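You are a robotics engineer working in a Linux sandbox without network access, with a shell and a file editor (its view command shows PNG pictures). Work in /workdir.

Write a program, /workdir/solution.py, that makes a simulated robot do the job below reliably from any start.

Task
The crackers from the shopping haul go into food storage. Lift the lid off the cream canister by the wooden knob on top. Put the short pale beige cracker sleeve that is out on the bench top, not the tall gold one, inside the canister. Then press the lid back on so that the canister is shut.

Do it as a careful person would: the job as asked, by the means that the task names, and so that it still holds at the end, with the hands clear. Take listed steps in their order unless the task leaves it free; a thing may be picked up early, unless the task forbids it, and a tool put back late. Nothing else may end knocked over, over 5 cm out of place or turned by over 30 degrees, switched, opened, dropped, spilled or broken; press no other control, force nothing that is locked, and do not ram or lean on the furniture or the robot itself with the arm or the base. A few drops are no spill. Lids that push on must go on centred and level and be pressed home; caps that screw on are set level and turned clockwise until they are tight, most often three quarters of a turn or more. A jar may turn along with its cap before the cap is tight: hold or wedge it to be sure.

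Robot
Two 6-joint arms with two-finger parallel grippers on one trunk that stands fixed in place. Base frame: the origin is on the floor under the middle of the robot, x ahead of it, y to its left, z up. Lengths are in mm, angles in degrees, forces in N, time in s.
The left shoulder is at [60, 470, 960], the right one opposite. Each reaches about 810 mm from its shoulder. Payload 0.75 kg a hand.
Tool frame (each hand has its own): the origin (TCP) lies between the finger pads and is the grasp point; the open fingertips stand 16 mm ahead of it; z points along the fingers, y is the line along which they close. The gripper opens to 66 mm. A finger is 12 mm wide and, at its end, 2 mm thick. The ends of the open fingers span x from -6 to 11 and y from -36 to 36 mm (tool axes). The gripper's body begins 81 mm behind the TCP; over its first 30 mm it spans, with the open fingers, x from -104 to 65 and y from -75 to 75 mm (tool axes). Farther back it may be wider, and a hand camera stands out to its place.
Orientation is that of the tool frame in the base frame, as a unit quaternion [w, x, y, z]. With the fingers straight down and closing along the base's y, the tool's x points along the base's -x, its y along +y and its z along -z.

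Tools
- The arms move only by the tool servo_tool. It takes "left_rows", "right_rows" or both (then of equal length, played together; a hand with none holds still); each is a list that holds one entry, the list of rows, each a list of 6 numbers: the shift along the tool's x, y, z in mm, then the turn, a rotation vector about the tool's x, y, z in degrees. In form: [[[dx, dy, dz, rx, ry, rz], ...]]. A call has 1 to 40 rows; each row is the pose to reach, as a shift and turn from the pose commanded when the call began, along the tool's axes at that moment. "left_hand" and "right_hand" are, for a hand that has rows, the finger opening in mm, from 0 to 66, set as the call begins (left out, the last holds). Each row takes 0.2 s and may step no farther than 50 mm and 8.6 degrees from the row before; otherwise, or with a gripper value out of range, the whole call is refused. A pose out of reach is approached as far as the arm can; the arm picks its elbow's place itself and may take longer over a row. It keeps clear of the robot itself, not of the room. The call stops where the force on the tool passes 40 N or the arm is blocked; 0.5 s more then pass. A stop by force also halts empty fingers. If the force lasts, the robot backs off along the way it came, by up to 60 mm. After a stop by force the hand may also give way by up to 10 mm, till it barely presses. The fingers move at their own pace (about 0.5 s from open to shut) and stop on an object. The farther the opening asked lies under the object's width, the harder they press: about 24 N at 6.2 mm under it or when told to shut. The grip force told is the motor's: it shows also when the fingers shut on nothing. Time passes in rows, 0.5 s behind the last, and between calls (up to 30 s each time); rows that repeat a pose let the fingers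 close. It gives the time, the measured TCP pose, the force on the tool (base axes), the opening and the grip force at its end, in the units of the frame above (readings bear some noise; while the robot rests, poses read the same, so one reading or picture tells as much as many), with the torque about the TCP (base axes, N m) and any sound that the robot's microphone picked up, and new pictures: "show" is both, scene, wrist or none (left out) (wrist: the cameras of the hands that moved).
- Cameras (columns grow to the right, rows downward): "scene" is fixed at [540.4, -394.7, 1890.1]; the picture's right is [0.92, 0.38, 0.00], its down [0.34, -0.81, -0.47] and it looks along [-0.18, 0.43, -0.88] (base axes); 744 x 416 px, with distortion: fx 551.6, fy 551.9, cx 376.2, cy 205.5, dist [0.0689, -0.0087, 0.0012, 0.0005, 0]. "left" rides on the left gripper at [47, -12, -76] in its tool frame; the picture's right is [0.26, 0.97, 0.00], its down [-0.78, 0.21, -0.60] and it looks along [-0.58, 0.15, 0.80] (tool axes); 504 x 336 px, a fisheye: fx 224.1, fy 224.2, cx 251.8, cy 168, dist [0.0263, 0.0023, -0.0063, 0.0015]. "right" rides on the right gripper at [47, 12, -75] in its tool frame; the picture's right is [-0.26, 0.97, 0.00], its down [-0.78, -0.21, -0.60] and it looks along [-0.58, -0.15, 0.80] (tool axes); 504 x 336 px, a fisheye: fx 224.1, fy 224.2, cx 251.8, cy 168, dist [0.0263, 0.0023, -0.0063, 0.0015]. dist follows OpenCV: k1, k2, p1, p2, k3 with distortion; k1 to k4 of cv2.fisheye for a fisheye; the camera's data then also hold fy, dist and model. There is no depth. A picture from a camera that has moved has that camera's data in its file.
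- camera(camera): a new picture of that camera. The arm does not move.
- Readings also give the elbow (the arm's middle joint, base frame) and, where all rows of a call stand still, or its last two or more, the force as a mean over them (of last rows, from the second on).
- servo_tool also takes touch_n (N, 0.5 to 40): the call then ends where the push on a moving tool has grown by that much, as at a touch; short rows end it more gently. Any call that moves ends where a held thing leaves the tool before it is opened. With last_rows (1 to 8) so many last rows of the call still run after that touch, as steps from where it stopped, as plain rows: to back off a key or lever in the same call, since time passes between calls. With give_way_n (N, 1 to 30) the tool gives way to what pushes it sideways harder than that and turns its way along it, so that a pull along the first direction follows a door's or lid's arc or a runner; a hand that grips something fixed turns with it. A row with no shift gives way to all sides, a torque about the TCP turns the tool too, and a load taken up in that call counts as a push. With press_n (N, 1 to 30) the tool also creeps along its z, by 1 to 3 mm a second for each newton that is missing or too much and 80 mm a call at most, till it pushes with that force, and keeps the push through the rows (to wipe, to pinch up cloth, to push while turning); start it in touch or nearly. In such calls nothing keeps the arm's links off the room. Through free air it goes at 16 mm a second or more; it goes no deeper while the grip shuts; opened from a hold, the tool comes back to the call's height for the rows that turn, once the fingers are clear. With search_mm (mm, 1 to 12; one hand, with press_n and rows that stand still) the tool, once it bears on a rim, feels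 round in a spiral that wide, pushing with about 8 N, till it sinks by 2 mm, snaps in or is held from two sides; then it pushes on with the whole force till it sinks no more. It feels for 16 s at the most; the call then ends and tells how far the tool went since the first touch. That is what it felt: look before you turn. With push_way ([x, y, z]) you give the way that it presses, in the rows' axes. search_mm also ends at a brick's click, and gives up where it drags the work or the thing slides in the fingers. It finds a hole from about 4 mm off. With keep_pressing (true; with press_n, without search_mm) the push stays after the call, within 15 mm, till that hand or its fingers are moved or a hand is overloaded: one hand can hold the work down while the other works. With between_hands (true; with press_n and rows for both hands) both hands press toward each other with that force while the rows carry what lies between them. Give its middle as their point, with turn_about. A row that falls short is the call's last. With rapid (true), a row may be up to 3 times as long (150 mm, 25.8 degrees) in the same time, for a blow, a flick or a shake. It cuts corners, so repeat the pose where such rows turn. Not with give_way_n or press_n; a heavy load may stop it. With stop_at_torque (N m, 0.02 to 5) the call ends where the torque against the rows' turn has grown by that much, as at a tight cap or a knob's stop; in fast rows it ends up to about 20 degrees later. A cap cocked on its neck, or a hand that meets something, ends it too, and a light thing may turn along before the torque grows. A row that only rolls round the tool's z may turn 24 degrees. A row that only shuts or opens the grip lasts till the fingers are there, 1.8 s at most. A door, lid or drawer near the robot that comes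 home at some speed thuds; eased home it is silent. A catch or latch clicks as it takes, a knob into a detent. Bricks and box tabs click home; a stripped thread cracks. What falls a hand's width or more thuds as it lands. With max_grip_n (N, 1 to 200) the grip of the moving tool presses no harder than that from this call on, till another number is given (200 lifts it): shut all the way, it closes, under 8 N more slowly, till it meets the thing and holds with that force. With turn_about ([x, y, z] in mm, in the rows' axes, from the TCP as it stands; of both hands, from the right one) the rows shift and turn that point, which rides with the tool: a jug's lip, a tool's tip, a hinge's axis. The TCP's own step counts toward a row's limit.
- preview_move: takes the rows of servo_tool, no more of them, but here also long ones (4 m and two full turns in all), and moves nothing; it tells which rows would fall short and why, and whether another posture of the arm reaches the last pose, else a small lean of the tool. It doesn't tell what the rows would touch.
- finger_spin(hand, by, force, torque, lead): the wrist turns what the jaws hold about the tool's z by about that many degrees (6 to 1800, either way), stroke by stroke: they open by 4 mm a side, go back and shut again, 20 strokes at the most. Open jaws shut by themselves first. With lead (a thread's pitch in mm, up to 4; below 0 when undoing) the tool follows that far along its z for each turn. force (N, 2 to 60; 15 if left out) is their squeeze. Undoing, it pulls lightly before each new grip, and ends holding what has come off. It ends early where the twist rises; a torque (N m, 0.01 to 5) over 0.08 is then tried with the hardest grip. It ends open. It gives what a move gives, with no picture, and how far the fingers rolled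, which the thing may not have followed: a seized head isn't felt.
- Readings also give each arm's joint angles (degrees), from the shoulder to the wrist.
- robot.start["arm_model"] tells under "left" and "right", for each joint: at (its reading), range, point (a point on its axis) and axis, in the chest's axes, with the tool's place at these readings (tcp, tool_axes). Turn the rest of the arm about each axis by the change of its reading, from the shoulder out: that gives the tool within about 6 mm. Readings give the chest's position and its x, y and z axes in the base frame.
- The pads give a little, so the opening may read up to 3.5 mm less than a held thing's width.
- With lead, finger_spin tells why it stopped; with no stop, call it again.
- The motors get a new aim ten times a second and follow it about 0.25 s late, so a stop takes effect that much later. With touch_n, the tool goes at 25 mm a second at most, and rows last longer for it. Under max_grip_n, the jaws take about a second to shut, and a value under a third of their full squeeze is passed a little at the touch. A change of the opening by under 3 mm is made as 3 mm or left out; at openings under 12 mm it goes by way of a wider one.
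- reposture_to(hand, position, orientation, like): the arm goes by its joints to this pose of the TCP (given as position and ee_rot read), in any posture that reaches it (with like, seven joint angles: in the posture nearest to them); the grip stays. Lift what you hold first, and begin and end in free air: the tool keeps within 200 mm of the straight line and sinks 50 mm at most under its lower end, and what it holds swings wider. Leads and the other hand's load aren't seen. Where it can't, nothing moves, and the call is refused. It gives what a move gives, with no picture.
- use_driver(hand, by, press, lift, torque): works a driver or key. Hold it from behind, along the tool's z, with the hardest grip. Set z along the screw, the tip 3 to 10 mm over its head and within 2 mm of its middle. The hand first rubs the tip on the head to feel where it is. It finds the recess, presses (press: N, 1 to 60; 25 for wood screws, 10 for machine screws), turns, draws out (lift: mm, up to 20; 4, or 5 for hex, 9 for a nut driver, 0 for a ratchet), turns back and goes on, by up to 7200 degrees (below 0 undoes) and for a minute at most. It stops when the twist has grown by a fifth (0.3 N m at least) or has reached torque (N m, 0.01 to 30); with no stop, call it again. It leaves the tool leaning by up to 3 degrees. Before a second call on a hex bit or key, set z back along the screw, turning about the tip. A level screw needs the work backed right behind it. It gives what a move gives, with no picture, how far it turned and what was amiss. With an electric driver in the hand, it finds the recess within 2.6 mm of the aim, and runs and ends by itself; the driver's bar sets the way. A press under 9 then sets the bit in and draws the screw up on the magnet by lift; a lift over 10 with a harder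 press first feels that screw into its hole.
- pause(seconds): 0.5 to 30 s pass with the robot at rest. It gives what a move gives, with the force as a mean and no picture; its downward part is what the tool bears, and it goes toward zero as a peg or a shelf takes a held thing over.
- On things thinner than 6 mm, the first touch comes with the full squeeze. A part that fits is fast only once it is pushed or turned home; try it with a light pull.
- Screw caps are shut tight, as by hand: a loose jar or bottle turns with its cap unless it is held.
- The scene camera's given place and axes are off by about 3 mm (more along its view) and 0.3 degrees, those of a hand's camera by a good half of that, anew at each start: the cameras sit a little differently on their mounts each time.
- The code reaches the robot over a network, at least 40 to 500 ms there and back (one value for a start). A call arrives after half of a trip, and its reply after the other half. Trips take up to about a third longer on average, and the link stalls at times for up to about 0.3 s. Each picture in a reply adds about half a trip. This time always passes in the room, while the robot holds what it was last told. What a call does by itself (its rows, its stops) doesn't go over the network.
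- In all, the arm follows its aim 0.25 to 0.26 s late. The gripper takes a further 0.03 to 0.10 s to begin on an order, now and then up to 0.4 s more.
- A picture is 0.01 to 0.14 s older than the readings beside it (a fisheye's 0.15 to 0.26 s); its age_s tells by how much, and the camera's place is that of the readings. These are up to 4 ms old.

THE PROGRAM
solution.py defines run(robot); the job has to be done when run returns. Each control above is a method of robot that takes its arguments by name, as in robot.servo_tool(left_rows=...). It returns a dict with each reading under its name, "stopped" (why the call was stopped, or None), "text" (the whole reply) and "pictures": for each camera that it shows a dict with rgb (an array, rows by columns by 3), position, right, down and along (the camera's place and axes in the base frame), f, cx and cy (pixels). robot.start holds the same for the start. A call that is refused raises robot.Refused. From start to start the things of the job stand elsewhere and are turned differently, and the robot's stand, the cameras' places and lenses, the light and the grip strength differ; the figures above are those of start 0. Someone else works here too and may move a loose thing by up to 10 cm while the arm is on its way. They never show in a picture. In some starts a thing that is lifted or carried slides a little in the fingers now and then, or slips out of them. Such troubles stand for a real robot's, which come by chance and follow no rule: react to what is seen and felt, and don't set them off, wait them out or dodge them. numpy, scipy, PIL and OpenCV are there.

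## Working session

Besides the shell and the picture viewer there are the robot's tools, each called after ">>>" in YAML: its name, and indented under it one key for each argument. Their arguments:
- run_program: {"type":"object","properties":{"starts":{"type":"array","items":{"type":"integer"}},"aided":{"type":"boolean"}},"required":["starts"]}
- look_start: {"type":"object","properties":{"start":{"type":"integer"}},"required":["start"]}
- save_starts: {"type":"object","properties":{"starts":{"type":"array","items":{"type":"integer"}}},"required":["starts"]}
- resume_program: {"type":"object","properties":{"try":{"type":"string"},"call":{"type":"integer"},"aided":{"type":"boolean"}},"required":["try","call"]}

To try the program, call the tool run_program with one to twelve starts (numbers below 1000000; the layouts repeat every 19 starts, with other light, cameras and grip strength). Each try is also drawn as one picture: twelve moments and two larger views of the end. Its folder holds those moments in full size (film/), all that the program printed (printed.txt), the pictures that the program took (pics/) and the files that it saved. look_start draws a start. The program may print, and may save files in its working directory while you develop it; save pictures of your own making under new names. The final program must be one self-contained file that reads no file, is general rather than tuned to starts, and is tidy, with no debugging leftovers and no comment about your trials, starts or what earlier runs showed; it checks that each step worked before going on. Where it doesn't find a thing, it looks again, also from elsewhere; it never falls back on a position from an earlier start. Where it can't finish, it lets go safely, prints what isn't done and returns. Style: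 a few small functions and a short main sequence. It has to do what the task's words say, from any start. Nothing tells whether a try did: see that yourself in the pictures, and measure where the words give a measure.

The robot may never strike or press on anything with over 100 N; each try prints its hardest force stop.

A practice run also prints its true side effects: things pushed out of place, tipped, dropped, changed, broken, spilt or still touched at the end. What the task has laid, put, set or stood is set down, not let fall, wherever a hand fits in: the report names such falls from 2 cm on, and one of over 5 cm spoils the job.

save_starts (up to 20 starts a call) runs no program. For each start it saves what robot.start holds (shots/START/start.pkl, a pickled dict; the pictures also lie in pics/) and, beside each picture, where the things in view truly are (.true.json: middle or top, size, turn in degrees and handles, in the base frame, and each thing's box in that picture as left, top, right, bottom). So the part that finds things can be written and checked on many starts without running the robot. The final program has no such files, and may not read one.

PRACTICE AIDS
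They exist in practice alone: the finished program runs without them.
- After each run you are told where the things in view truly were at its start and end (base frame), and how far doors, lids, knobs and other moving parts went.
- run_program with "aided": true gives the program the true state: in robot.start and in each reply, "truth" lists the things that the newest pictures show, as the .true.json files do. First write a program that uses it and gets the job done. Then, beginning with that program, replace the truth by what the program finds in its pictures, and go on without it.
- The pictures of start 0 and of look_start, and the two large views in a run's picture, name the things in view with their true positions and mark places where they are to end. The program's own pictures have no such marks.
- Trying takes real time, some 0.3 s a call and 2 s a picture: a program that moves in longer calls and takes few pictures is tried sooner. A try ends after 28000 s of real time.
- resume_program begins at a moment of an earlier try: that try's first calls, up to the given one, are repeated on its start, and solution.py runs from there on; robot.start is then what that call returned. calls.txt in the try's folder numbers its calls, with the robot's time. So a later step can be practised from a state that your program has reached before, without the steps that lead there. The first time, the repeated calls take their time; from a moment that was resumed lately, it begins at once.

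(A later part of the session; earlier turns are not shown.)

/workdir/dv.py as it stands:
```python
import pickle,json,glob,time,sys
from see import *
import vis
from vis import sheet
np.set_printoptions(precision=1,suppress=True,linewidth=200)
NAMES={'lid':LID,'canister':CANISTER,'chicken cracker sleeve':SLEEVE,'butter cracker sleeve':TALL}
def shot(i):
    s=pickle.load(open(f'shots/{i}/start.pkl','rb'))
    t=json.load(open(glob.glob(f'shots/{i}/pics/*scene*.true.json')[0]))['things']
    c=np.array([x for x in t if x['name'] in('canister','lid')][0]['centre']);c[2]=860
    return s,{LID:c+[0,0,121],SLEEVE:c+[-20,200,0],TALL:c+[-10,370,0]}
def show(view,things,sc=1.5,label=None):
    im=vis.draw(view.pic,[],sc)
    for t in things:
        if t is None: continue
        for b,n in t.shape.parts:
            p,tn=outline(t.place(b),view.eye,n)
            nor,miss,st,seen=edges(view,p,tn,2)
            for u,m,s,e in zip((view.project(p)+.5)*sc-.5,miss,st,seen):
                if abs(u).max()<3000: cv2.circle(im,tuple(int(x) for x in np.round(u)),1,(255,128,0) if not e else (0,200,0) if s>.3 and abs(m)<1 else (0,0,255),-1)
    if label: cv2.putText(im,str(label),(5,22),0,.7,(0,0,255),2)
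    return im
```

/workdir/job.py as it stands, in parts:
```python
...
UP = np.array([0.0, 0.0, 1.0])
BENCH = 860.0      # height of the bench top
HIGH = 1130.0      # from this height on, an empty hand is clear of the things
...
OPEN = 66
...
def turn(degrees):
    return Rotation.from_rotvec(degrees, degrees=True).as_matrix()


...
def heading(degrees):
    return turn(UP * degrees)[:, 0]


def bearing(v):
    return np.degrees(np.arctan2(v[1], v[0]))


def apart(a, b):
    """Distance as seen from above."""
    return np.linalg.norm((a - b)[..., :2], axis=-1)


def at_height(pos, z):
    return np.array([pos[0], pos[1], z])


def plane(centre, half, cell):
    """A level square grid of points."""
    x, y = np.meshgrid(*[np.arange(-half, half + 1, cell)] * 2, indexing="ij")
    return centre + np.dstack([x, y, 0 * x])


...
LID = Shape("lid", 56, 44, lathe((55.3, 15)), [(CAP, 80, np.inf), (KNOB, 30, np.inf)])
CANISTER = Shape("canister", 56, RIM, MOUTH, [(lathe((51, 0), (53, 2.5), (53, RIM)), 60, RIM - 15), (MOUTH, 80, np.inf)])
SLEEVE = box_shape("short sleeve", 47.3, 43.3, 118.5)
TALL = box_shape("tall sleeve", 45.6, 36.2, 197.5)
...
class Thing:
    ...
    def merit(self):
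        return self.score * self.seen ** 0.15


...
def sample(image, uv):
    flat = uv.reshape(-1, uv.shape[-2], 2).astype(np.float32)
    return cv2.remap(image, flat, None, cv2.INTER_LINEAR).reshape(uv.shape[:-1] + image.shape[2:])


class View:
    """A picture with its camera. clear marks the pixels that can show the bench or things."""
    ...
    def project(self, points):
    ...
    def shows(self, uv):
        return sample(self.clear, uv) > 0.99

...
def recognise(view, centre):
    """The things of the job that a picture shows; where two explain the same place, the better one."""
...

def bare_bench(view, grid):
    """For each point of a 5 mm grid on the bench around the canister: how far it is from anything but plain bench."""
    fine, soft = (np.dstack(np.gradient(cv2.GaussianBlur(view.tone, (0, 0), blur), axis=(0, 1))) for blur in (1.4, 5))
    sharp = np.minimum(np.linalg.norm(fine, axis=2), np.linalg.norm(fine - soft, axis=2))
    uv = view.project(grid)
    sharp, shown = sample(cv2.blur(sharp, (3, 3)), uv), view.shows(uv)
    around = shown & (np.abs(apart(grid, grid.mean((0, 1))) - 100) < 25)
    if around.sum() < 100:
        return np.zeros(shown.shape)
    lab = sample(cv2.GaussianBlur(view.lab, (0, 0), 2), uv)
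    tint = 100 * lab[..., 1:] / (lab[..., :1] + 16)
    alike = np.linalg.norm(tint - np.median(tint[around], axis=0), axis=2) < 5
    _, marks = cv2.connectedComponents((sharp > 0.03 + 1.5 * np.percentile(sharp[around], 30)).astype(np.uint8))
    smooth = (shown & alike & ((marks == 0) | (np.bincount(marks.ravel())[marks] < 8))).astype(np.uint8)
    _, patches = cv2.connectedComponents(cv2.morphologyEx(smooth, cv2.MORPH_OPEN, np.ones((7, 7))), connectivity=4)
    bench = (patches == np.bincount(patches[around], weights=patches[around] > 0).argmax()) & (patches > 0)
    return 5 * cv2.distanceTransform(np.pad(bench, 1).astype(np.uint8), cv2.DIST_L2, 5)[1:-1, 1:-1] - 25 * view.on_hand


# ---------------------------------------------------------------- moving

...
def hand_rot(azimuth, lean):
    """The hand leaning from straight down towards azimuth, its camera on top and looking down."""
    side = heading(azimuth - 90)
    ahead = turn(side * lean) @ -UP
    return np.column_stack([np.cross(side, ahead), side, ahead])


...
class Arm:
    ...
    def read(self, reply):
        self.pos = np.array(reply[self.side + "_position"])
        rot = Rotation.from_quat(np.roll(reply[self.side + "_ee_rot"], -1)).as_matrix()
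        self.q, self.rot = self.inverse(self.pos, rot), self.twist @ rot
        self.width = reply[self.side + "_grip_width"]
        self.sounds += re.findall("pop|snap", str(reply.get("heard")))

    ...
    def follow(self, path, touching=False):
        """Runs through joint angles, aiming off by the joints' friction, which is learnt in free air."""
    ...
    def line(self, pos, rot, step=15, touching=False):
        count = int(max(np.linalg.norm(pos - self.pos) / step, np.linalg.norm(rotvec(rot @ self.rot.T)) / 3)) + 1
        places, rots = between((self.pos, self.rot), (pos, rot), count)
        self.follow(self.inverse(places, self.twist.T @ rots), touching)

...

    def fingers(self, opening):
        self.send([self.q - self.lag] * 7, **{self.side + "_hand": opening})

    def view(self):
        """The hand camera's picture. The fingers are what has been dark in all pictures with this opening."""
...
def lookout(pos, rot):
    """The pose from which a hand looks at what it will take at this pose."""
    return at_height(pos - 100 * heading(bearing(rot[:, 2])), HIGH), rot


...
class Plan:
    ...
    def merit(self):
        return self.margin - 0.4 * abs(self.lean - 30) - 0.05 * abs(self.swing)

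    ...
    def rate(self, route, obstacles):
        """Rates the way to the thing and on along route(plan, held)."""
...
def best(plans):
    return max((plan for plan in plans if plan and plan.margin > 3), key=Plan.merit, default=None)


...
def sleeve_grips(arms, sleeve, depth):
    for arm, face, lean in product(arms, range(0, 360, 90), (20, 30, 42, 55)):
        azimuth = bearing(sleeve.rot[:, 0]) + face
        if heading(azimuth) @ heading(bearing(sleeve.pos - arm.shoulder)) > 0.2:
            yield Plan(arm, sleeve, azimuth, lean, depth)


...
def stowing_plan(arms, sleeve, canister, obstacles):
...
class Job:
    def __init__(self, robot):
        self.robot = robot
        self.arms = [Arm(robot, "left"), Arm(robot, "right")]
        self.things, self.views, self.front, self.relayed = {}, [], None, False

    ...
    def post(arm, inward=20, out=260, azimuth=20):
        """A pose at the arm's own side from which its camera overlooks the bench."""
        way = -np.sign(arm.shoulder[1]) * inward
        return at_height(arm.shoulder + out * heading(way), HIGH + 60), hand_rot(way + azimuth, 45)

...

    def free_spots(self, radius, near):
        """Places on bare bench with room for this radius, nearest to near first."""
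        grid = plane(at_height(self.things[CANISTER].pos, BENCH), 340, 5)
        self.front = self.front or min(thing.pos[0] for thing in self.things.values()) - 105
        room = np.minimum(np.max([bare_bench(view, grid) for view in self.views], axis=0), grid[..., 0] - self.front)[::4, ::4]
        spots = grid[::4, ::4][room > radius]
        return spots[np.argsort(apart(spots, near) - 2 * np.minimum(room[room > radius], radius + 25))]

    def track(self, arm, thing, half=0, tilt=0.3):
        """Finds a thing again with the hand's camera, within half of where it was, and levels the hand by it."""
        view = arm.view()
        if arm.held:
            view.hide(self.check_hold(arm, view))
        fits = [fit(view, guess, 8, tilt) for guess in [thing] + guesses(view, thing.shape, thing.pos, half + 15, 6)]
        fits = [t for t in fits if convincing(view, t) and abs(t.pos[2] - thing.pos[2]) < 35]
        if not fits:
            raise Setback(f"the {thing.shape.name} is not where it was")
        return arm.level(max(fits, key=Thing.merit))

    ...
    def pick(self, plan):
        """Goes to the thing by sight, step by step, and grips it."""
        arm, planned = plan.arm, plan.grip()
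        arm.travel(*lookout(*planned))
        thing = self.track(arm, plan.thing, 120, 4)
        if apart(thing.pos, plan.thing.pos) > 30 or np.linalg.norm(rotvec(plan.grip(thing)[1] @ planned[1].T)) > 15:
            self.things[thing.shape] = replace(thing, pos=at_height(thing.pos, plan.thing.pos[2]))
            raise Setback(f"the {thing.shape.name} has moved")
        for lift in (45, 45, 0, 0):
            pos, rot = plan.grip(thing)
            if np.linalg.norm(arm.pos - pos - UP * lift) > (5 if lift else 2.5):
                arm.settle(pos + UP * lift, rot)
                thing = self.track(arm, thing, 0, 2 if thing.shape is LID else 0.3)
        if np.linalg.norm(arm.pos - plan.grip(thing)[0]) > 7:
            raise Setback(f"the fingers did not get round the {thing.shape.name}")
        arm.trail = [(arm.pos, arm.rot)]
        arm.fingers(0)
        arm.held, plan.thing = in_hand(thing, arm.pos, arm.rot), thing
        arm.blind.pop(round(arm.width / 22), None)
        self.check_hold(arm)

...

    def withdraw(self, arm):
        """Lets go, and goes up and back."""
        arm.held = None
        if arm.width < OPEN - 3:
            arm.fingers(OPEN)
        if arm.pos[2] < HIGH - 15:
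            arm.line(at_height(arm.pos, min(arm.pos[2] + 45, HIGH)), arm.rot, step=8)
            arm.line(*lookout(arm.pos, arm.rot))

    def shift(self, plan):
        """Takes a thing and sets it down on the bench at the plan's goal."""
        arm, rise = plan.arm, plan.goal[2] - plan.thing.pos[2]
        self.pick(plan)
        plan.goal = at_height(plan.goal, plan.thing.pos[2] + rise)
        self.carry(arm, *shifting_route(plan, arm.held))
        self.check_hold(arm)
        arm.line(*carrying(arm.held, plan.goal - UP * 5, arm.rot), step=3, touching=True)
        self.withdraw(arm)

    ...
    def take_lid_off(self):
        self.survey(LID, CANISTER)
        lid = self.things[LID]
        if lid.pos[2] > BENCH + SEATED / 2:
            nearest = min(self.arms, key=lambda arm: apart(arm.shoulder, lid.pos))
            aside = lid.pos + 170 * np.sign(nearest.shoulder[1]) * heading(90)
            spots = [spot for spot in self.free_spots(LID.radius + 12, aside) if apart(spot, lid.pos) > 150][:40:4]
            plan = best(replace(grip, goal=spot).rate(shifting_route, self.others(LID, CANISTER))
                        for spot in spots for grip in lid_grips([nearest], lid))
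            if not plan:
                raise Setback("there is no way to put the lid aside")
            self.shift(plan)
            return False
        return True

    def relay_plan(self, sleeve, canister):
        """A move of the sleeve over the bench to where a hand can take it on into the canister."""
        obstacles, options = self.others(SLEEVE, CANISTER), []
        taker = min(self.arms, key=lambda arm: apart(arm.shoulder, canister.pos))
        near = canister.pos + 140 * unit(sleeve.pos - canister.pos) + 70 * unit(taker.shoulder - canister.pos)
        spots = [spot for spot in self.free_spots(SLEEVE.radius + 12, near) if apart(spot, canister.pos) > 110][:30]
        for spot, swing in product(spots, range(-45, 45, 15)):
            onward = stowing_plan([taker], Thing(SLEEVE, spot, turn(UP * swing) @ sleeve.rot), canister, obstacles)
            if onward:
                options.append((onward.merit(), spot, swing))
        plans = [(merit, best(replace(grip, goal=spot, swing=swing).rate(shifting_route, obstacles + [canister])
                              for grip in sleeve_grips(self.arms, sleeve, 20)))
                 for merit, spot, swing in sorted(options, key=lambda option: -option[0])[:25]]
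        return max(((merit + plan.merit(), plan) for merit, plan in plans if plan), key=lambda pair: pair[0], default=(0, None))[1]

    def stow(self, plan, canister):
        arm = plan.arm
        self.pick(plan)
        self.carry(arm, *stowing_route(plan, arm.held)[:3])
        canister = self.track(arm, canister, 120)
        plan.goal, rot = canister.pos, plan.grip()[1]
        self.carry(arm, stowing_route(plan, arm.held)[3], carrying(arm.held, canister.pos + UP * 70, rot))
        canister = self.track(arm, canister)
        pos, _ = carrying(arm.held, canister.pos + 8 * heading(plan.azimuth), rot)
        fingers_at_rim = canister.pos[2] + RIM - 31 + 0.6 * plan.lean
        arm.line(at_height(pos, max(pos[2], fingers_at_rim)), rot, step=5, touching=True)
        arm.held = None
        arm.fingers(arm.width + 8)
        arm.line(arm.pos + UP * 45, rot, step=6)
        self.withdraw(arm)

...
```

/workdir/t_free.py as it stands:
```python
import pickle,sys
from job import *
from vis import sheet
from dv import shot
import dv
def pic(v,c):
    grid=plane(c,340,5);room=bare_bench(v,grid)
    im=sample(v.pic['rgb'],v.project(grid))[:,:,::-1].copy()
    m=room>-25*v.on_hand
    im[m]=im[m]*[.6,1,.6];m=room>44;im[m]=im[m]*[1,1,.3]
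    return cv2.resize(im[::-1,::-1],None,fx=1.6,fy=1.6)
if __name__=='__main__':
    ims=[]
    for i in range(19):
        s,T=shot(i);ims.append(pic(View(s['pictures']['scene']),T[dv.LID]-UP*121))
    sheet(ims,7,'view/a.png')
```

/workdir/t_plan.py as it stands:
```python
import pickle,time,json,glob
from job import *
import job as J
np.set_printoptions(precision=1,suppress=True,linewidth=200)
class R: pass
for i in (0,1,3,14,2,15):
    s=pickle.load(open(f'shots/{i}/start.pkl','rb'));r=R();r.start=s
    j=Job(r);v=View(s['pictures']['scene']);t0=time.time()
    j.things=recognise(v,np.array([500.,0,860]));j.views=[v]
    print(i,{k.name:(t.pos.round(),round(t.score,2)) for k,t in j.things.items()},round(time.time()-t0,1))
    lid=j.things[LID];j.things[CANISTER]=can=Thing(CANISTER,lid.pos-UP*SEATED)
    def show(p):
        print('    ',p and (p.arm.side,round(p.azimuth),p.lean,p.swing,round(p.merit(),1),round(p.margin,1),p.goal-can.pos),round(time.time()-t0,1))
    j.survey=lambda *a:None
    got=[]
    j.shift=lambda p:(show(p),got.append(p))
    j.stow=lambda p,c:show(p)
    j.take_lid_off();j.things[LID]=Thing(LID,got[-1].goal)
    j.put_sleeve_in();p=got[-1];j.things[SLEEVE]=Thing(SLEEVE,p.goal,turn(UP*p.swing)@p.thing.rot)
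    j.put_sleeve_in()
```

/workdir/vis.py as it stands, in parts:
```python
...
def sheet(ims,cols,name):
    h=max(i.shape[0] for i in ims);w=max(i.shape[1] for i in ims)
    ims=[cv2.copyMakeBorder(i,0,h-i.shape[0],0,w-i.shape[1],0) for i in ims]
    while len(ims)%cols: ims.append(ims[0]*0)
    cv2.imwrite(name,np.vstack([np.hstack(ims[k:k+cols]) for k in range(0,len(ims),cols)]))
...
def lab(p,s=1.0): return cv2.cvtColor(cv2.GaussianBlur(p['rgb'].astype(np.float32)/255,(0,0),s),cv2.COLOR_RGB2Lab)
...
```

View /workdir/view/a.png

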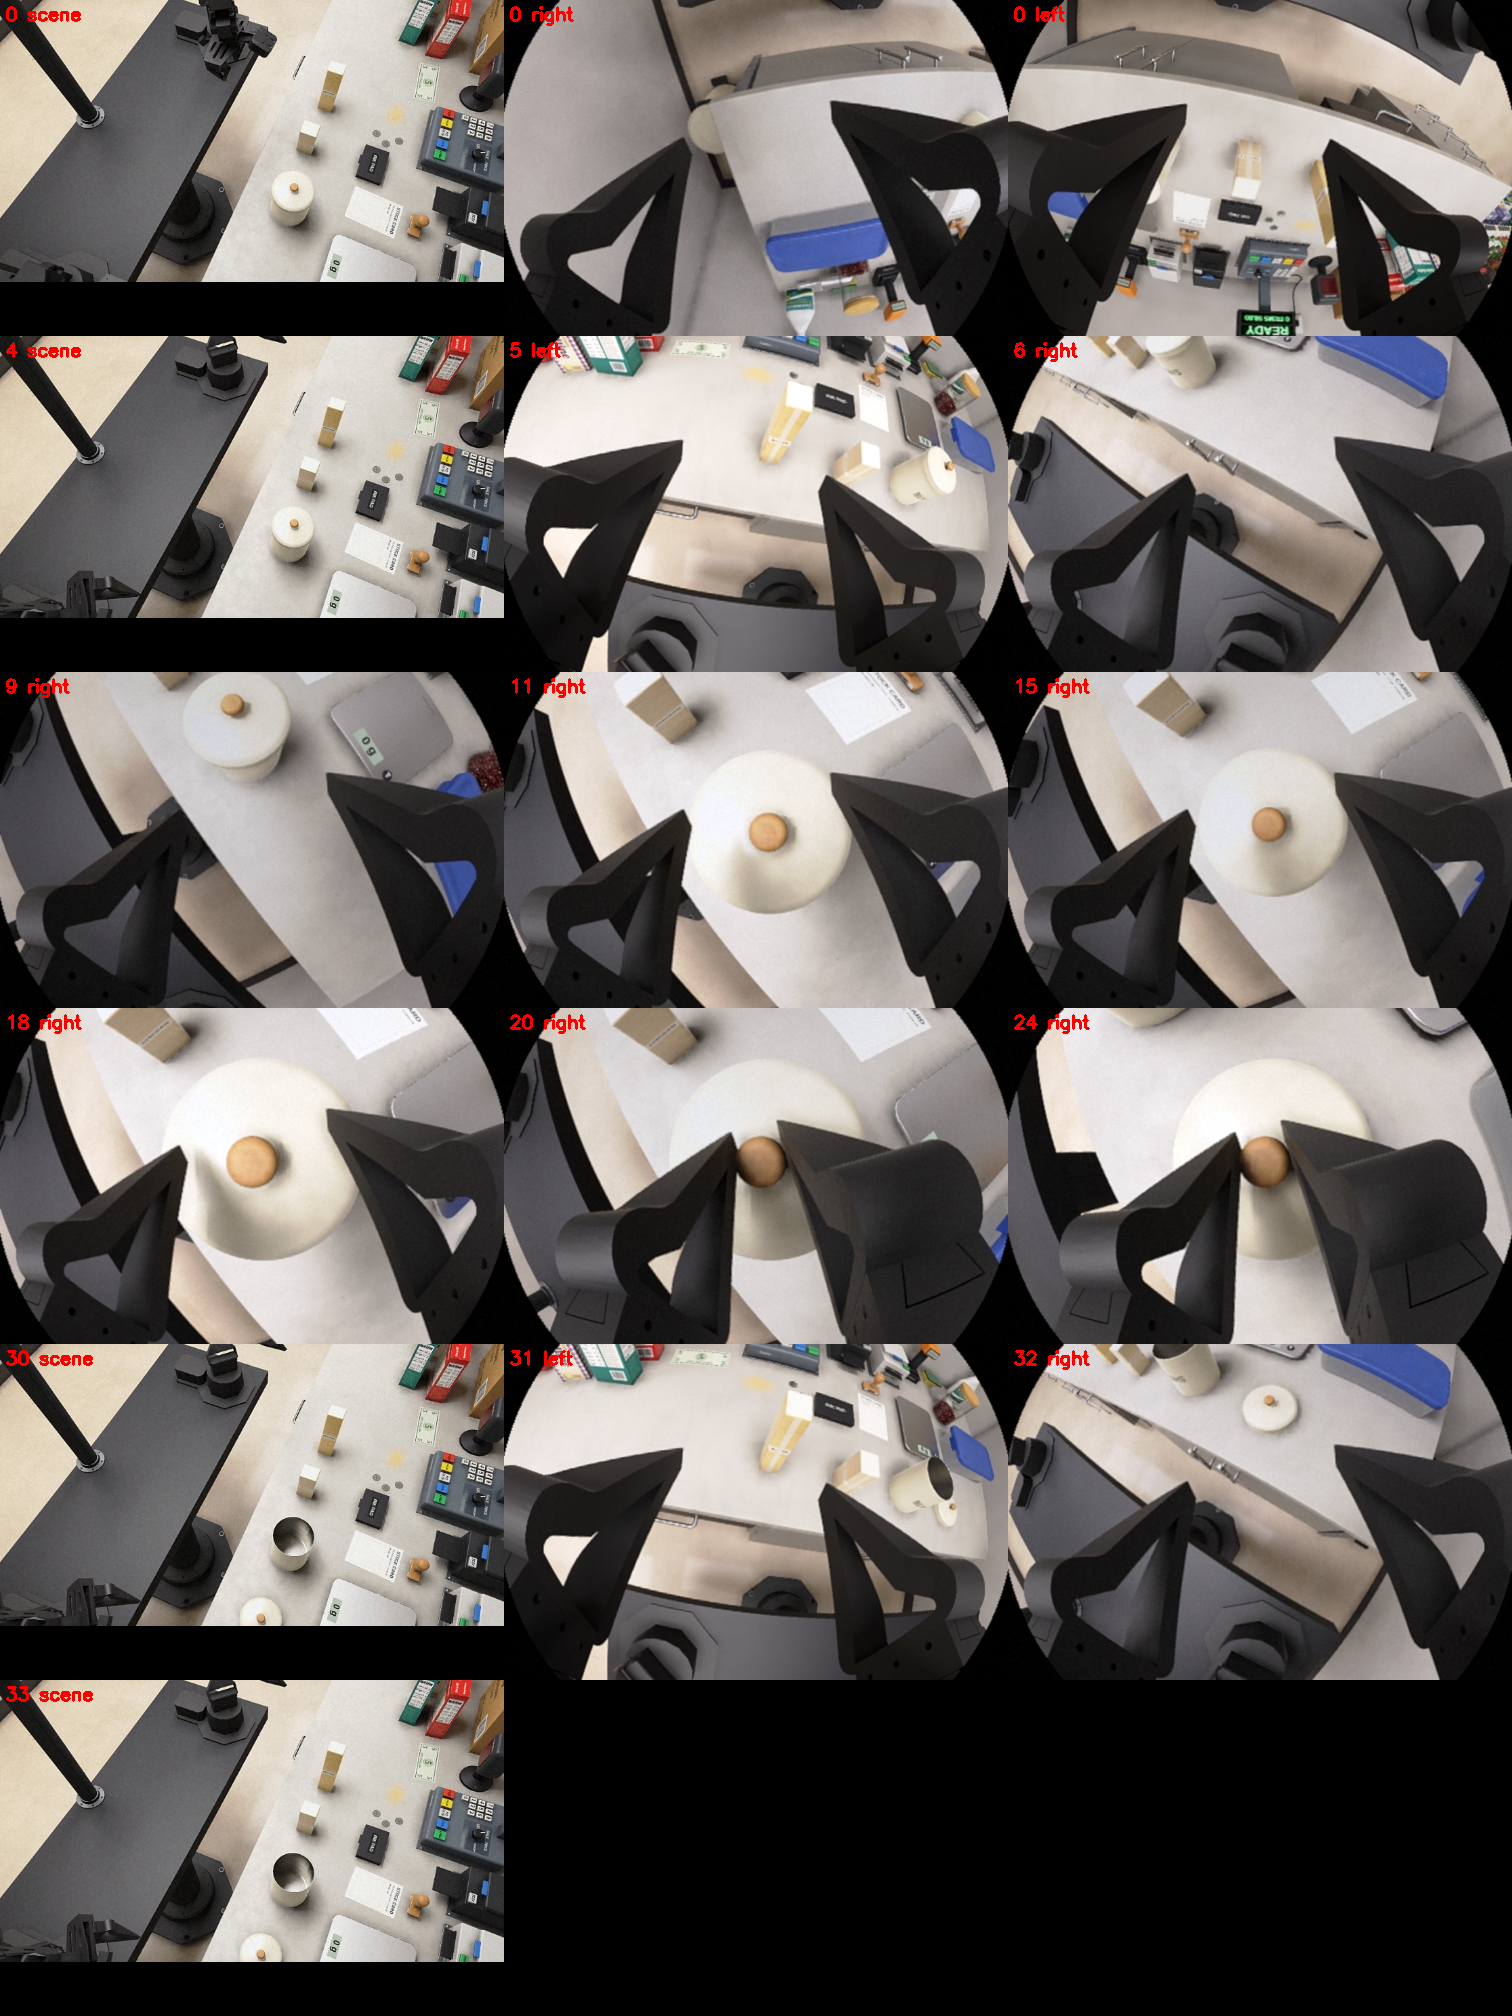

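```bash
cd /workdir; cat > t_map.py <<'E'
import pickle,time,sys
from job import *
np.set_printoptions(precision=1,suppress=True,linewidth=200)
class R: pass
for i,C in ((0,(501,-45)),(3,(551,-95)),(6,(401,-145)),(1,(401,-45))):
    r=R();r.start=pickle.load(open(f'shots/{i}/start.pkl','rb'));j=Job(r)
    c=np.array([*C,860.]);can=Thing(CANISTER,c);sl=Thing(SLEEVE,c+[-20,200,0],turn(UP*90));obs=[Thing(TALL,c+[-10,370,0]),Thing(LID,c+[0,-190,0])]
    d=stowing_plan(j.arms,sl,can,obs);print(C,'direct',d and (d.arm.side,d.azimuth,d.lean,d.swing,d.merit()))
    ys=range(220,60,-20);print('     ',' '.join('%9d'%y for y in ys))
    for dx in (0,-20,-40,-60,-80):
        row=[]
        for dy in ys:
            spot=c+[dx,dy,0];b=(-99,-99,0)
            for sw in range(-45,45,15):
                o=stowing_plan(j.arms[1:],Thing(SLEEVE,spot,turn(UP*sw)@sl.rot),can,obs)
                if not o: continue
                p=best(replace(g,goal=spot,swing=sw).rate(shifting_route,obs+[can]) for g in sleeve_grips(j.arms[:1],sl,20))
                if p and o.merit()+p.merit()>b[0]+b[1]: b=(o.merit(),p.merit(),o.lean)
            row.append('%3d/%2d/%2d'%b if b[0]>-99 else '    .    ')
        print('%5d'%dx,' '.join(row))
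E
time python t_map.py; python - <<'E'
import pickle
from t_free import *
L=pickle.load(open('runs/009_start0/log.pkl','rb'));ims=[]
for i in (30,31,32):
    for c,p in L[i]['pictures'].items():
        v=View(p)
        if v.on_hand: v.clear=1-cv2.dilate((v.lab[...,0]<36).astype(np.float32),np.ones((7,7)))
        ims.append(cv2.resize(pic(v,np.array([504,-56,860.])),None,fx=2,fy=2))
sheet(ims,3,'view/a.png')
E
```

```text
(501, -45) direct None
            220       200       180       160       140       120       100        80
    0     .         .         .         .         .         .         .         .    
  -20     .         .         .         .      -5/11/55     .         .         .    
  -40     .         .         .       0/20/55   5/18/55   5/15/55     .         .    
  -60     .         .         .      11/20/55  11/20/55  11/21/55   6/ 9/42  -4/ 6/55
  -80     .         .         .      11/20/55  11/20/55  16/20/42  16/21/42   7/22/55
(551, -95) direct None
            220       200       180       160       140       120       100        80
    0     .         .         .         .         .         .         .         .    
  -20     .         .         .         .       0/11/55     .         .         .    
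  -40     .         .       2/13/55   2/ 0/55  11/16/55   5/ 6/55   0/ 3/55     .    
  -60     .       4/16/55   2/18/55   5/21/55  11/16/55  12/11/42  10/16/55   1/-4/42
  -80     .       2/20/55   9/20/55  11/21/55  11/21/55  16/16/42  11/17/55  16/17/42
(401, -145) direct ('right', np.float64(89.99999999999999), 30, 16, np.float64(12.813153958483039))
            220       200       180       160       140       120       100        80
    0  16/20/42  19/20/30  21/20/30  21/21/30  16/22/42   8/12/20     .         .    
  -20  19/21/30  21/20/30  21/21/30  21/21/30  20/21/30   8/16/20   0/ 0/42     .    
  -40  21/22/30  21/20/30  21/21/30  21/21/30  21/21/30  17/18/30   9/12/42     .    
  -60  21/22/30  21/21/30  21/21/30  22/20/30  22/21/30  21/22/30  17/21/42  13/13/30
  -80  21/22/30  21/21/30  21/21/30  22/20/30  22/21/30  22/22/30  22/22/30  22/21/30
(401, -45) direct ('left', np.float64(360.0), 55, 16, 11.2)
            220       200       180       160       140       120       100        80
    0     .         .      10/20/55  -4/16/55   0/13/55     .         .         .    
  -20     .         .      11/20/55   7/20/55  11/21/55   1/ 8/42     .         .    
  -40     .       0/20/55  11/20/55  12/20/42  11/21/55   9/15/42     .         .    
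  -60     .       9/20/55  11/20/55  16/20/42  16/20/42  16/21/42   4/17/20  -4/ 6/55
  -80  -3/21/55  11/20/55  11/20/55  16/20/42  16/20/42  21/20/30  16/21/42  11/22/55
real	0m10.679s
user	0m10.790s
sys	0m0.052s
```

View /workdir/view/a.png

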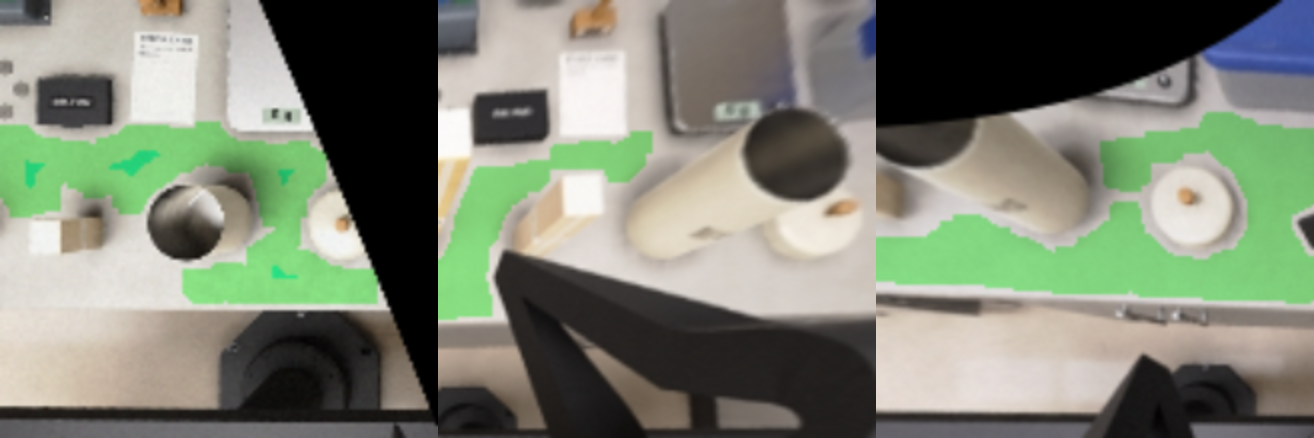

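```bash
cd /workdir; python - <<'E'
s=open('job.py').read()
a=s.index("def bare_bench");b=s.index("# ---------------------------------------------------------------- moving")
s=s[:a]+'''def clutter(view, spots, radius):
    """For each spot on the bench: how far from plain it looks within radius."""
    patch = plane(np.zeros(3), radius, 5).reshape(-1, 3)
    uv = view.project(spots[:, None] + patch[apart(patch, 0) < radius])
    tones = sample(view.tone, uv)
    spread = np.percentile(np.linalg.norm(tones - np.median(tones, axis=1, keepdims=True), axis=2), 95, axis=1)
    return np.where(view.shows(uv).all(1), np.minimum(spread, 15), 15)


'''+s[b:]
a=s.index("    def free_spots");b=s.index("    def track")
s=s[:a]+'''    def free_spots(self, radius, near):
        """Places in the row that the things stood in, the plainest and nearest to near first."""
        self.row = self.row or np.mean([thing.pos[0] for thing in self.things.values()])
        spots = np.array(list(product(self.row + np.linspace(-1, 1, 8) * (105 - radius), near[1] + np.arange(-200, 201, 20), [BENCH])))
        spots = spots[apart(spots, self.things[CANISTER].pos) > radius + 85]
        return spots[np.argsort(apart(spots, near) + 8 * np.min([clutter(view, spots, radius) for view in self.views], axis=0))]

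'''+s[b:]
s=s.replace("self.front,","self.row,")
s=s.replace("spots = [spot for spot in self.free_spots(LID.radius + 12, aside) if apart(spot, lid.pos) > 150][:40:4]","spots = self.free_spots(LID.radius, aside)[:30:3]")
s=s.replace("aside = lid.pos + 170 *","aside = lid.pos + 185 *")
s=s.replace("spots = [spot for spot in self.free_spots(SLEEVE.radius + 12, near) if apart(spot, canister.pos) > 110][:30]","spots = self.free_spots(SLEEVE.radius, near)[:30]")
s=s.replace("return at_height(pos - 100 * heading(bearing(rot[:, 2])), HIGH), rot","return at_height(pos - 125 * rot[:, 2], HIGH), rot")
s=s.replace("HIGH + 60), hand_rot(way + azimuth, 45)","HIGH + 60), hand_rot(way + azimuth, 55)")
s=s.replace("thing = self.track(arm, plan.thing, 120, 4)","thing = self.track(arm, plan.thing, 120, 0.3 if plan.thing.shape is LID else 4)")
s=s.replace("thing = self.track(arm, thing, 0, 2 if thing.shape is LID else 0.3)","thing = self.track(arm, thing, 0, 3 if thing.shape is LID else 0.3)")
open('job.py','w').write(s)
E
python t_plan.py
```

```text
0 {'short sleeve': (array([482., 145., 860.]), np.float64(0.92)), 'lid': (array([502., -51., 981.]), np.float64(0.89)), 'tall sleeve': (array([494., 311., 860.]), np.float64(0.87))} 0.7
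     ('right', 65, 32, 0.0, 21.2, 22, array([ -27.7, -165. ,    0. ])) 0.9
     ('left', 3, 30, 15, 21.2, 22, array([-79.7, 111.8,   0. ])) 2.1
     ('right', 18, 42, 16, 16.4, 22, array([0., 0., 0.])) 2.1
1 {'short sleeve': (array([385., 158., 860.]), np.float64(0.95)), 'tall sleeve': (array([394., 328., 860.]), np.float64(0.95)), 'lid': (array([407., -41., 981.]), np.float64(0.82))} 0.6
     ('right', 73, 32, 0.0, 21.2, 22, array([  -2., -185.,    0.])) 0.8
     ('left', 1, 30, 30, np.float64(20.4), np.float64(21.9), array([-82. , 105.6,   0. ])) 2.3
     ('right', 31, 30, 16, np.float64(18.2), np.float64(19.0), array([0., 0., 0.])) 2.3
3 {'short sleeve': (array([531., 104., 860.]), np.float64(0.98)), 'tall sleeve': (array([539., 276., 860.]), np.float64(0.96)), 'lid': (array([554., -97., 981.]), np.float64(0.86))} 0.6
     ('right', 59, 42, 0.0, 17.2, 22, array([  -2.4, -185. ,    0. ])) 0.8
     ('left', 0, 42, 15, np.float64(15.3), np.float64(20.9), array([-82.3, 117.5,   0. ])) 1.7
     ('right', 15, 42, 16, 16.4, 22, array([0., 0., 0.])) 1.8
14 {'short sleeve': (array([426., 111., 860.]), np.float64(0.83)), 'lid': (array([449., -89., 981.]), np.float64(0.7))} 0.6
     ('right', 66, 32, 0.0, 21.2, 22, array([  -0.5, -185. ,    0. ])) 0.8
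     ('left', -1, 30, 30, 20.5, 22, array([-80.4, 110.9,   0. ])) 2.3
     ('right', 29, 30, 16, 21.2, 22, array([0., 0., 0.])) 2.3
2 {'short sleeve': (array([476., 155., 860.]), np.float64(0.93)), 'lid': (array([502., -50., 981.]), np.float64(0.9))} 0.6
     ('right', 66, 32, 0.0, 21.2, 22, array([  -1.7, -185. ,    0. ])) 0.8
     ('left', 271, 30, 15, 21.2, 22, array([-81.7,  91.2,   0. ])) 1.7
     ('right', 16, 42, 16, 16.4, 22, array([0., 0., 0.])) 1.8
15 {'tall sleeve': (array([537., 278., 860.]), np.float64(0.98)), 'short sleeve': (array([529., 107., 860.]), np.float64(0.88)), 'lid': (array([549., -96., 981.]), np.float64(0.74))} 0.6
     ('right', 59, 42, 0.0, 17.2, 22, array([  -1.3, -185. ,    0. ])) 0.8
     ('left', 1, 42, 15, 16.4, 22, array([-81.3, 117.3,   0. ])) 1.8
     ('right', 16, 42, 16, 16.4, 22, array([0., 0., 0.])) 1.8
```

>>> run_program:
  starts: [0]
  aided: true

```text
start 0: the program ran to its end; ended at 139 s after 55 calls; force stops 0; side effects: none; picture: runs/010_start0/film.png
truly, at the start (base frame, mm): canister middle [501.0, -45.0, 927.0], turned -90.0 degrees; chicken cracker sleeve middle [481.0, 155.0, 920.0], turned -90.0 degrees; lid middle [501.0, -45.0, 1003.0], turned -90.0 degrees; butter cracker sleeve middle [491.0, 325.0, 959.0], turned -90.0 degrees
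truly, at the end (base frame, mm): canister middle [502.0, -46.0, 927.0], turned -90.0 degrees; chicken cracker sleeve middle [430.0, 44.0, 920.0], turned -74.0 degrees; butter cracker sleeve middle [491.0, 325.0, 959.0], turned -90.0 degrees; ink pad lid middle [683.0, 175.0, 876.0], turned to -0.0 degrees (shut 0.0, open 180.0); lid middle [496.0, -231.0, 882.0], turned -86.0 degrees; ink pad middle [684.0, 175.0, 865.0], turned -90.0 degrees; stock card middle [725.0, 40.0, 860.0], turned -93.0 degrees; bench scale tare button middle [664.0, -205.0, 879.0], slid to -0.0 (shut 0.0, open 2.0); coin middle [670.0, 290.0, 861.0], turned 60.0 degrees; coin middle [705.0, 265.0, 861.0], turned 110.0 degrees; bench scale middle [750.0, -150.0, 869.0], turned -90.0 degrees; rubber stamp middle [835.0, 40.0, 899.0], turned -90.0 degrees; coin middle [740.0, 290.0, 861.0], turned 160.0 degrees
truly, parts that move: clip turns from 0 (shut) to 100 (open) degrees: 0 at the start, 0 to 0 on the way, 0 at the end; bench scale tare button slides from 0 (shut) to 2 (open) mm: -0 at the start, -0 to -0 on the way, -0 at the end; ink pad lid turns from 0 (shut) to 180 (open) degrees: -0 at the start, -0 to -0 on the way, -0 at the end; print key slides from 0 (shut) to 3 (open) mm: -0 at the start, -0 to -0 on the way, -0 at the end; right bench cupboard door turns from 0 (shut) to 108 (open) degrees: 0 at the start, 0 to 0 on the way, 0 at the end; cash key slides from 0 (shut) to 3 (open) mm: -0 at the start, -0 to -0 on the way, -0 at the end; total key slides from 0 (shut) to 3 (open) mm: -0 at the start, -0 to -0 on the way, -0 at the end; no sale key slides from 0 (shut) to 3 (open) mm: -0 at the start, -0 to -0 on the way, -0 at the end
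Starting over: a place is out of the left arm's reach
CRASH job.Setback: a place is out of the left arm's reach
```

```bash
cd /workdir; cat runs/010_start0/dev.txt | cut -c1-220
```

```text
  7 survey 3 views 2.3s tall  [496 228 860] 0.78; short [482 145 860] 0.88; lid [502 -52 981] 0.92; canis [502 -52 860] 0.00  | lid 501,-45,1003/0 can 501,-45,927/0 slv 481,155,920/0
  7 PICK right lid az 65 lean 32 swing 0 merit 21.2 goal [ 502.4 -236.5  860. ]  | lid 501,-45,1003/0 can 501,-45,927/0 slv 481,155,920/0
 10    see lid [500.5 -38.6 992.6] r[ 0.1  0.  -0. ] 0.72/1.00 tcp [ 473.5 -111.8 1130.7]  | lid 501,-45,1003/0 can 501,-45,927/0 slv 481,155,920/0
 12    see lid [498.7 -40.5 990.2] r[ 3.9  2.1 -0. ] 0.99/0.91 tcp [ 501.9  -38.5 1080. ]  | lid 501,-45,1003/0 can 501,-45,927/0 slv 481,155,920/0
 16    see lid [502.8 -47.5 991.6] r[ 0.2 -0.3  0. ] 0.96/0.90 tcp [ 501.3  -46.6 1078.3]  | lid 501,-45,1003/0 can 501,-45,927/0 slv 481,155,920/0
 18    see lid [503.9 -48.1 991.5] r[-0.1 -0.2  0. ] 1.00/0.81 tcp [ 502.3  -48.3 1033.7]  | lid 501,-45,1003/0 can 501,-45,927/0 slv 481,155,920/0
 20    held lid [504.5 -48.7 993.4] r[ 0.4  0.5 -0. ] 0.98/0.49 in hand [-21.3   2.3  36.2] w 20.1  | lid 502,-46,1005/0 can 502,-45,927/0 slv 481,155,920/0
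 24    held lid [ 502.3 -239.7  887.8] r[-0.8 -0.7 -0.2] 0.98/0.49 in hand [-22.    2.7  36.7] w 20.1  | lid 495,-234,900/1 can 502,-46,927/0 slv 481,155,920/0
 25    touch err [ 0.9 -1.7  3.3] w 20.1 ['pop']  | lid 496,-232,882/0 can 502,-46,927/0 slv 481,155,920/0
 32 survey 3 views 0.7s tall  [496 228 860] 0.78; short [482 145 860] 0.88; lid [ 495 -237  860] 0.99; canis [504 -54 860] 0.96  | lid 496,-231,882/0 can 502,-46,927/0 slv 481,155,920/0
 35 survey 3 views 0.7s tall  [495 311 860] 0.87; short [482 145 860] 0.91; lid [ 495 -237  860] 0.98; canis [504 -54 860] 0.96  | lid 496,-231,882/0 can 502,-46,927/0 slv 481,155,920/0
 35 PICK left short sleeve az 3 lean 30 swing 15 merit 21.2 goal [422.5  57.9 860. ]  | lid 496,-231,882/0 can 502,-46,927/0 slv 481,155,920/0
 37    see short sleeve [464.  156.1 847.6] r[-1.8  3.8  2.2] 0.99/1.00 tcp [ 417.7  141.9 1135.6]  | lid 496,-231,882/0 can 502,-46,927/0 slv 481,155,920/0
 40    see short sleeve [480.5 164.8 857.6] r[-0. -0.  3.] 0.96/1.00 tcp [482.6 164.4 996. ]  | lid 496,-231,882/0 can 502,-46,927/0 slv 481,155,920/0
 42    see short sleeve [480.5 164.9 858.2] r[-0. -0.  3.] 0.99/1.00 tcp [ 481.1  165.  1002.1]  | lid 496,-231,882/0 can 502,-46,927/0 slv 481,155,920/0
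 45    see short sleeve [480.3 166.6 857.8] r[ 0.  -0.1  3.3] 0.94/0.92 tcp [480.4 164.2 956.6]  | lid 496,-231,882/0 can 502,-46,927/0 slv 481,155,920/0
 47    held short sleeve [480.7 164.8 857.9] r[-1.1 -0.   2.7] 0.91/0.54 in hand [-48.8  -0.7  85.1] w 43.4  | lid 496,-231,882/0 can 502,-46,927/0 slv 482,155,920/0
 51    held short sleeve [414.   61.5 872.4] r[ 2.2  3.6 18.1] 0.86/0.57 in hand [-54.3  -6.1  81.8] w 43.4  | lid 496,-231,882/0 can 502,-46,927/0 slv 423,48,935/0
 52    touch err [-1.3 -0.   5.5] w 43.4 []  | lid 496,-231,882/0 can 502,-46,927/0 slv 430,44,920/1
 54 BACK OFF None  | lid 496,-231,882/0 can 502,-46,927/0 slv 430,44,920/0
 55 Traceback (most recent call last):
  File "/workdir/job.py", line 774, in persist
    if step():
       ~~~~^^
  File "/workdir/job.py", line 721, in put_sleeve_in
    self.shift(relay)
    ~~~~~~~~~~^^^^^^^
  File "/workdir/job.py", line 657, in shift
    self.withdraw(arm)
    ~~~~~~~~~~~~~^^^^^
  File "/workdir/job.py", line 647, in withdraw
    arm.line(*lookout(arm.pos, arm.rot))
    ~~~~~~~~^^^^^^^^^^^^^^^^^^^^^^^^^^^^
  File "/workdir/devrun.py", line 21, in g
    r=f(*a,**k);after(r,time.process_time()-t0,*a,**k);return r
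  File "/workdir/job.py", line 383, in line
    self.follow(self.inverse(places, self.twist.T @ rots), touching)
    ~~~~~~~~~~~^^^^^^^^^^^^^^^^^^^^^^^^^^^^^^^^^^^^^^^^^^^^^^^^^^^^^
  File "/workdir/job.py", line 365, in follow
    raise Setback(f"a place is out of the {self.side} arm's reach")
job.Setback: a place is out of the left arm's reach

During handling of the above exception, another exception occurred:

Traceback (most recent call last):
  File "/workdir/devrun.py", line 38, in run
    try: (entry or J.run)(robot)
         ~~~~~~~~~~~~~~~~^^^^^^^
  File "/workdir/job.py", line 789, in run
    trouble = persist(job, step)
  File "/workdir/job.py", line 779, in persist
    job.back_off()
    ~~~~~~~~~~~~^^
  File "/workdir/devrun.py", line 36, in back
    def back(job): P('BACK OFF',robot.log[-1].get('heard'));return g(job)
                                                                   ~^^^^^
  File "/workdir/job.py", line 664, in back_off
    self.withdraw(arm)
    ~~~~~~~~~~~~~^^^^^
  File "/workdir/job.py", line 647, in withdraw
    arm.line(*lookout(arm.pos, arm.rot))
    ~~~~~~~~^^^^^^^^^^^^^^^^^^^^^^^^^^^^
  File "/workdir/devrun.py", line 21, in g
    r=f(*a,**k);after(r,time.process_time()-t0,*a,**k);return r
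  File "/workdir/job.py", line 383, in line
    self.follow(self.inverse(places, self.twist.T @ rots), touching)
    ~~~~~~~~~~~^^^^^^^^^^^^^^^^^^^^^^^^^^^^^^^^^^^^^^^^^^^^^^^^^^^^^
  File "/workdir/job.py", line 365, in follow
    raise Setback(f"a place is out of the {self.side} arm's reach")
job.Setback: a place is out of the left arm's reach
  | lid 496,-231,882/0 can 502,-46,927/0 slv 430,44,920/0
 55 end  | lid 496,-231,882/0 can 502,-46,927/0 slv 430,44,920/0
```

```bash
cd /workdir; python - <<'E'
s=open('job.py').read()
a=s.index("    def withdraw");b=s.index("    def shift(")
s=s[:a]+'''    def withdraw(self, arm):
        """Lets go and rises clear."""
        arm.held = None
        if arm.width < OPEN - 3:
            arm.fingers(OPEN)
        arm.rise(HIGH)

'''+s[b:]
s=s.replace('''    def fingers(self, opening):''','''    def rise(self, height):
        """Swings up from the shoulder alone, which is nearly straight up and never out of reach."""
        swing = np.degrees((height - self.pos[2]) / apart(self.pos, self.shoulder))
        if swing > 1:
            self.follow(self.q - np.linspace(0, swing, int(swing) + 2)[1:, None] * np.eye(6)[1])

    def fingers(self, opening):''')
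s=s.replace('''        arm, rise = plan.arm, plan.goal[2] - plan.thing.pos[2]
        self.pick(plan)
        plan.goal = at_height(plan.goal, plan.thing.pos[2] + rise)
''','''        arm, shift = plan.arm, plan.goal - plan.thing.pos
        self.pick(plan)
        plan.goal = plan.thing.pos + shift
''')
s=s.replace("        arm.line(arm.pos + UP * 45, rot, step=6)\n","        arm.rise(arm.pos[2] + 45)\n")
open('job.py','w').write(s)
E
cat > t_rec.py <<'E'
import pickle,sys
from job import *
np.set_printoptions(precision=1,suppress=True,linewidth=200)
L=pickle.load(open(sys.argv[1]+'/log.pkl','rb'))
for i in map(int,sys.argv[2:]):
    for c,p in L[i]['pictures'].items():
        v=View(p)
        if v.on_hand: v.clear=1-cv2.dilate((v.lab[...,0]<36).astype(np.float32),np.ones((7,7)))
        print(i,c,'; '.join('%s %s %.2f/%.2f'%(k.name[:5],t.pos.round(),t.score,t.seen) for k,t in recognise(v,np.array([500.,0,860])).items()))
E
python t_rec.py runs/010_start0 5 6 7 30 31 32 33 34 35
```

```text
5 scene lid [502. -52. 981.] 0.92/1.00; short [482. 145. 860.] 0.88/1.00; canis [138. 331. 860.] 0.69/1.00
6 left short [462. 142. 860.] 0.90/0.56
7 right tall  [496. 228. 860.] 0.78/1.00
30 scene canis [504. -54. 860.] 0.96/1.00; lid [ 495. -237.  860.] 0.99/0.75; short [482. 145. 860.] 0.88/1.00
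31 left short [469. 141. 860.] 0.84/0.53
32 right tall  [494. 229. 860.] 0.79/1.00; lid [ 519. -232.  860.] 0.76/1.00
33 scene canis [504. -54. 860.] 0.96/1.00; lid [ 495. -237.  860.] 0.98/0.75; short [482. 145. 860.] 0.91/1.00; tall  [495. 311. 860.] 0.87/1.00
34 left short [467. 139. 860.] 0.86/0.53
35 right tall  [491. 222. 860.] 0.81/1.00; lid [ 531. -229.  860.] 0.75/1.00; short [ 575. -479.  860.] 0.75/0.61
```

>>> run_program:
  starts: [0]
  aided: true

```text
start 0: the program ran to its end; ended at 553 s after 195 calls; force stops 0; side effects: none; picture: runs/011_start0/film.png
truly, at the start (base frame, mm): canister middle [501.0, -45.0, 927.0], turned -90.0 degrees; chicken cracker sleeve middle [481.0, 155.0, 920.0], turned -90.0 degrees; lid middle [501.0, -45.0, 1003.0], turned -90.0 degrees; butter cracker sleeve middle [491.0, 325.0, 959.0], turned -90.0 degrees
truly, at the end (base frame, mm): canister middle [503.0, -46.0, 927.0], turned -90.0 degrees; chicken cracker sleeve middle [426.0, 61.0, 920.0], turned -76.0 degrees; butter cracker sleeve middle [491.0, 325.0, 959.0], turned -90.0 degrees; lid middle [500.0, -229.0, 882.0], turned -89.0 degrees
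truly, parts that move: clip turns from 0 (shut) to 100 (open) degrees: 0 at the start, 0 to 0 on the way, 0 at the end; bench scale tare button slides from 0 (shut) to 2 (open) mm: -0 at the start, -0 to -0 on the way, -0 at the end; ink pad lid turns from 0 (shut) to 180 (open) degrees: -0 at the start, -0 to -0 on the way, -0 at the end; print key slides from 0 (shut) to 3 (open) mm: -0 at the start, -0 to -0 on the way, -0 at the end; right bench cupboard door turns from 0 (shut) to 108 (open) degrees: 0 at the start, 0 to 0 on the way, 0 at the end; cash key slides from 0 (shut) to 3 (open) mm: -0 at the start, -0 to -0 on the way, -0 at the end; total key slides from 0 (shut) to 3 (open) mm: -0 at the start, -0 to -0 on the way, -0 at the end; no sale key slides from 0 (shut) to 3 (open) mm: -0 at the start, -0 to -0 on the way, -0 at the end
Starting over: there is no way to bring the sleeve to the canister
Starting over: there is no way to bring the sleeve to the canister
Starting over: there is no way to bring the sleeve to the canister
Starting over: the canister is not where it was
Starting over: the canister is not where it was
Starting over: the canister is not where it was
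Starting over: the canister is not where it was
Not done: putting the sleeve in, pressing the lid on - the canister is not where it was
```

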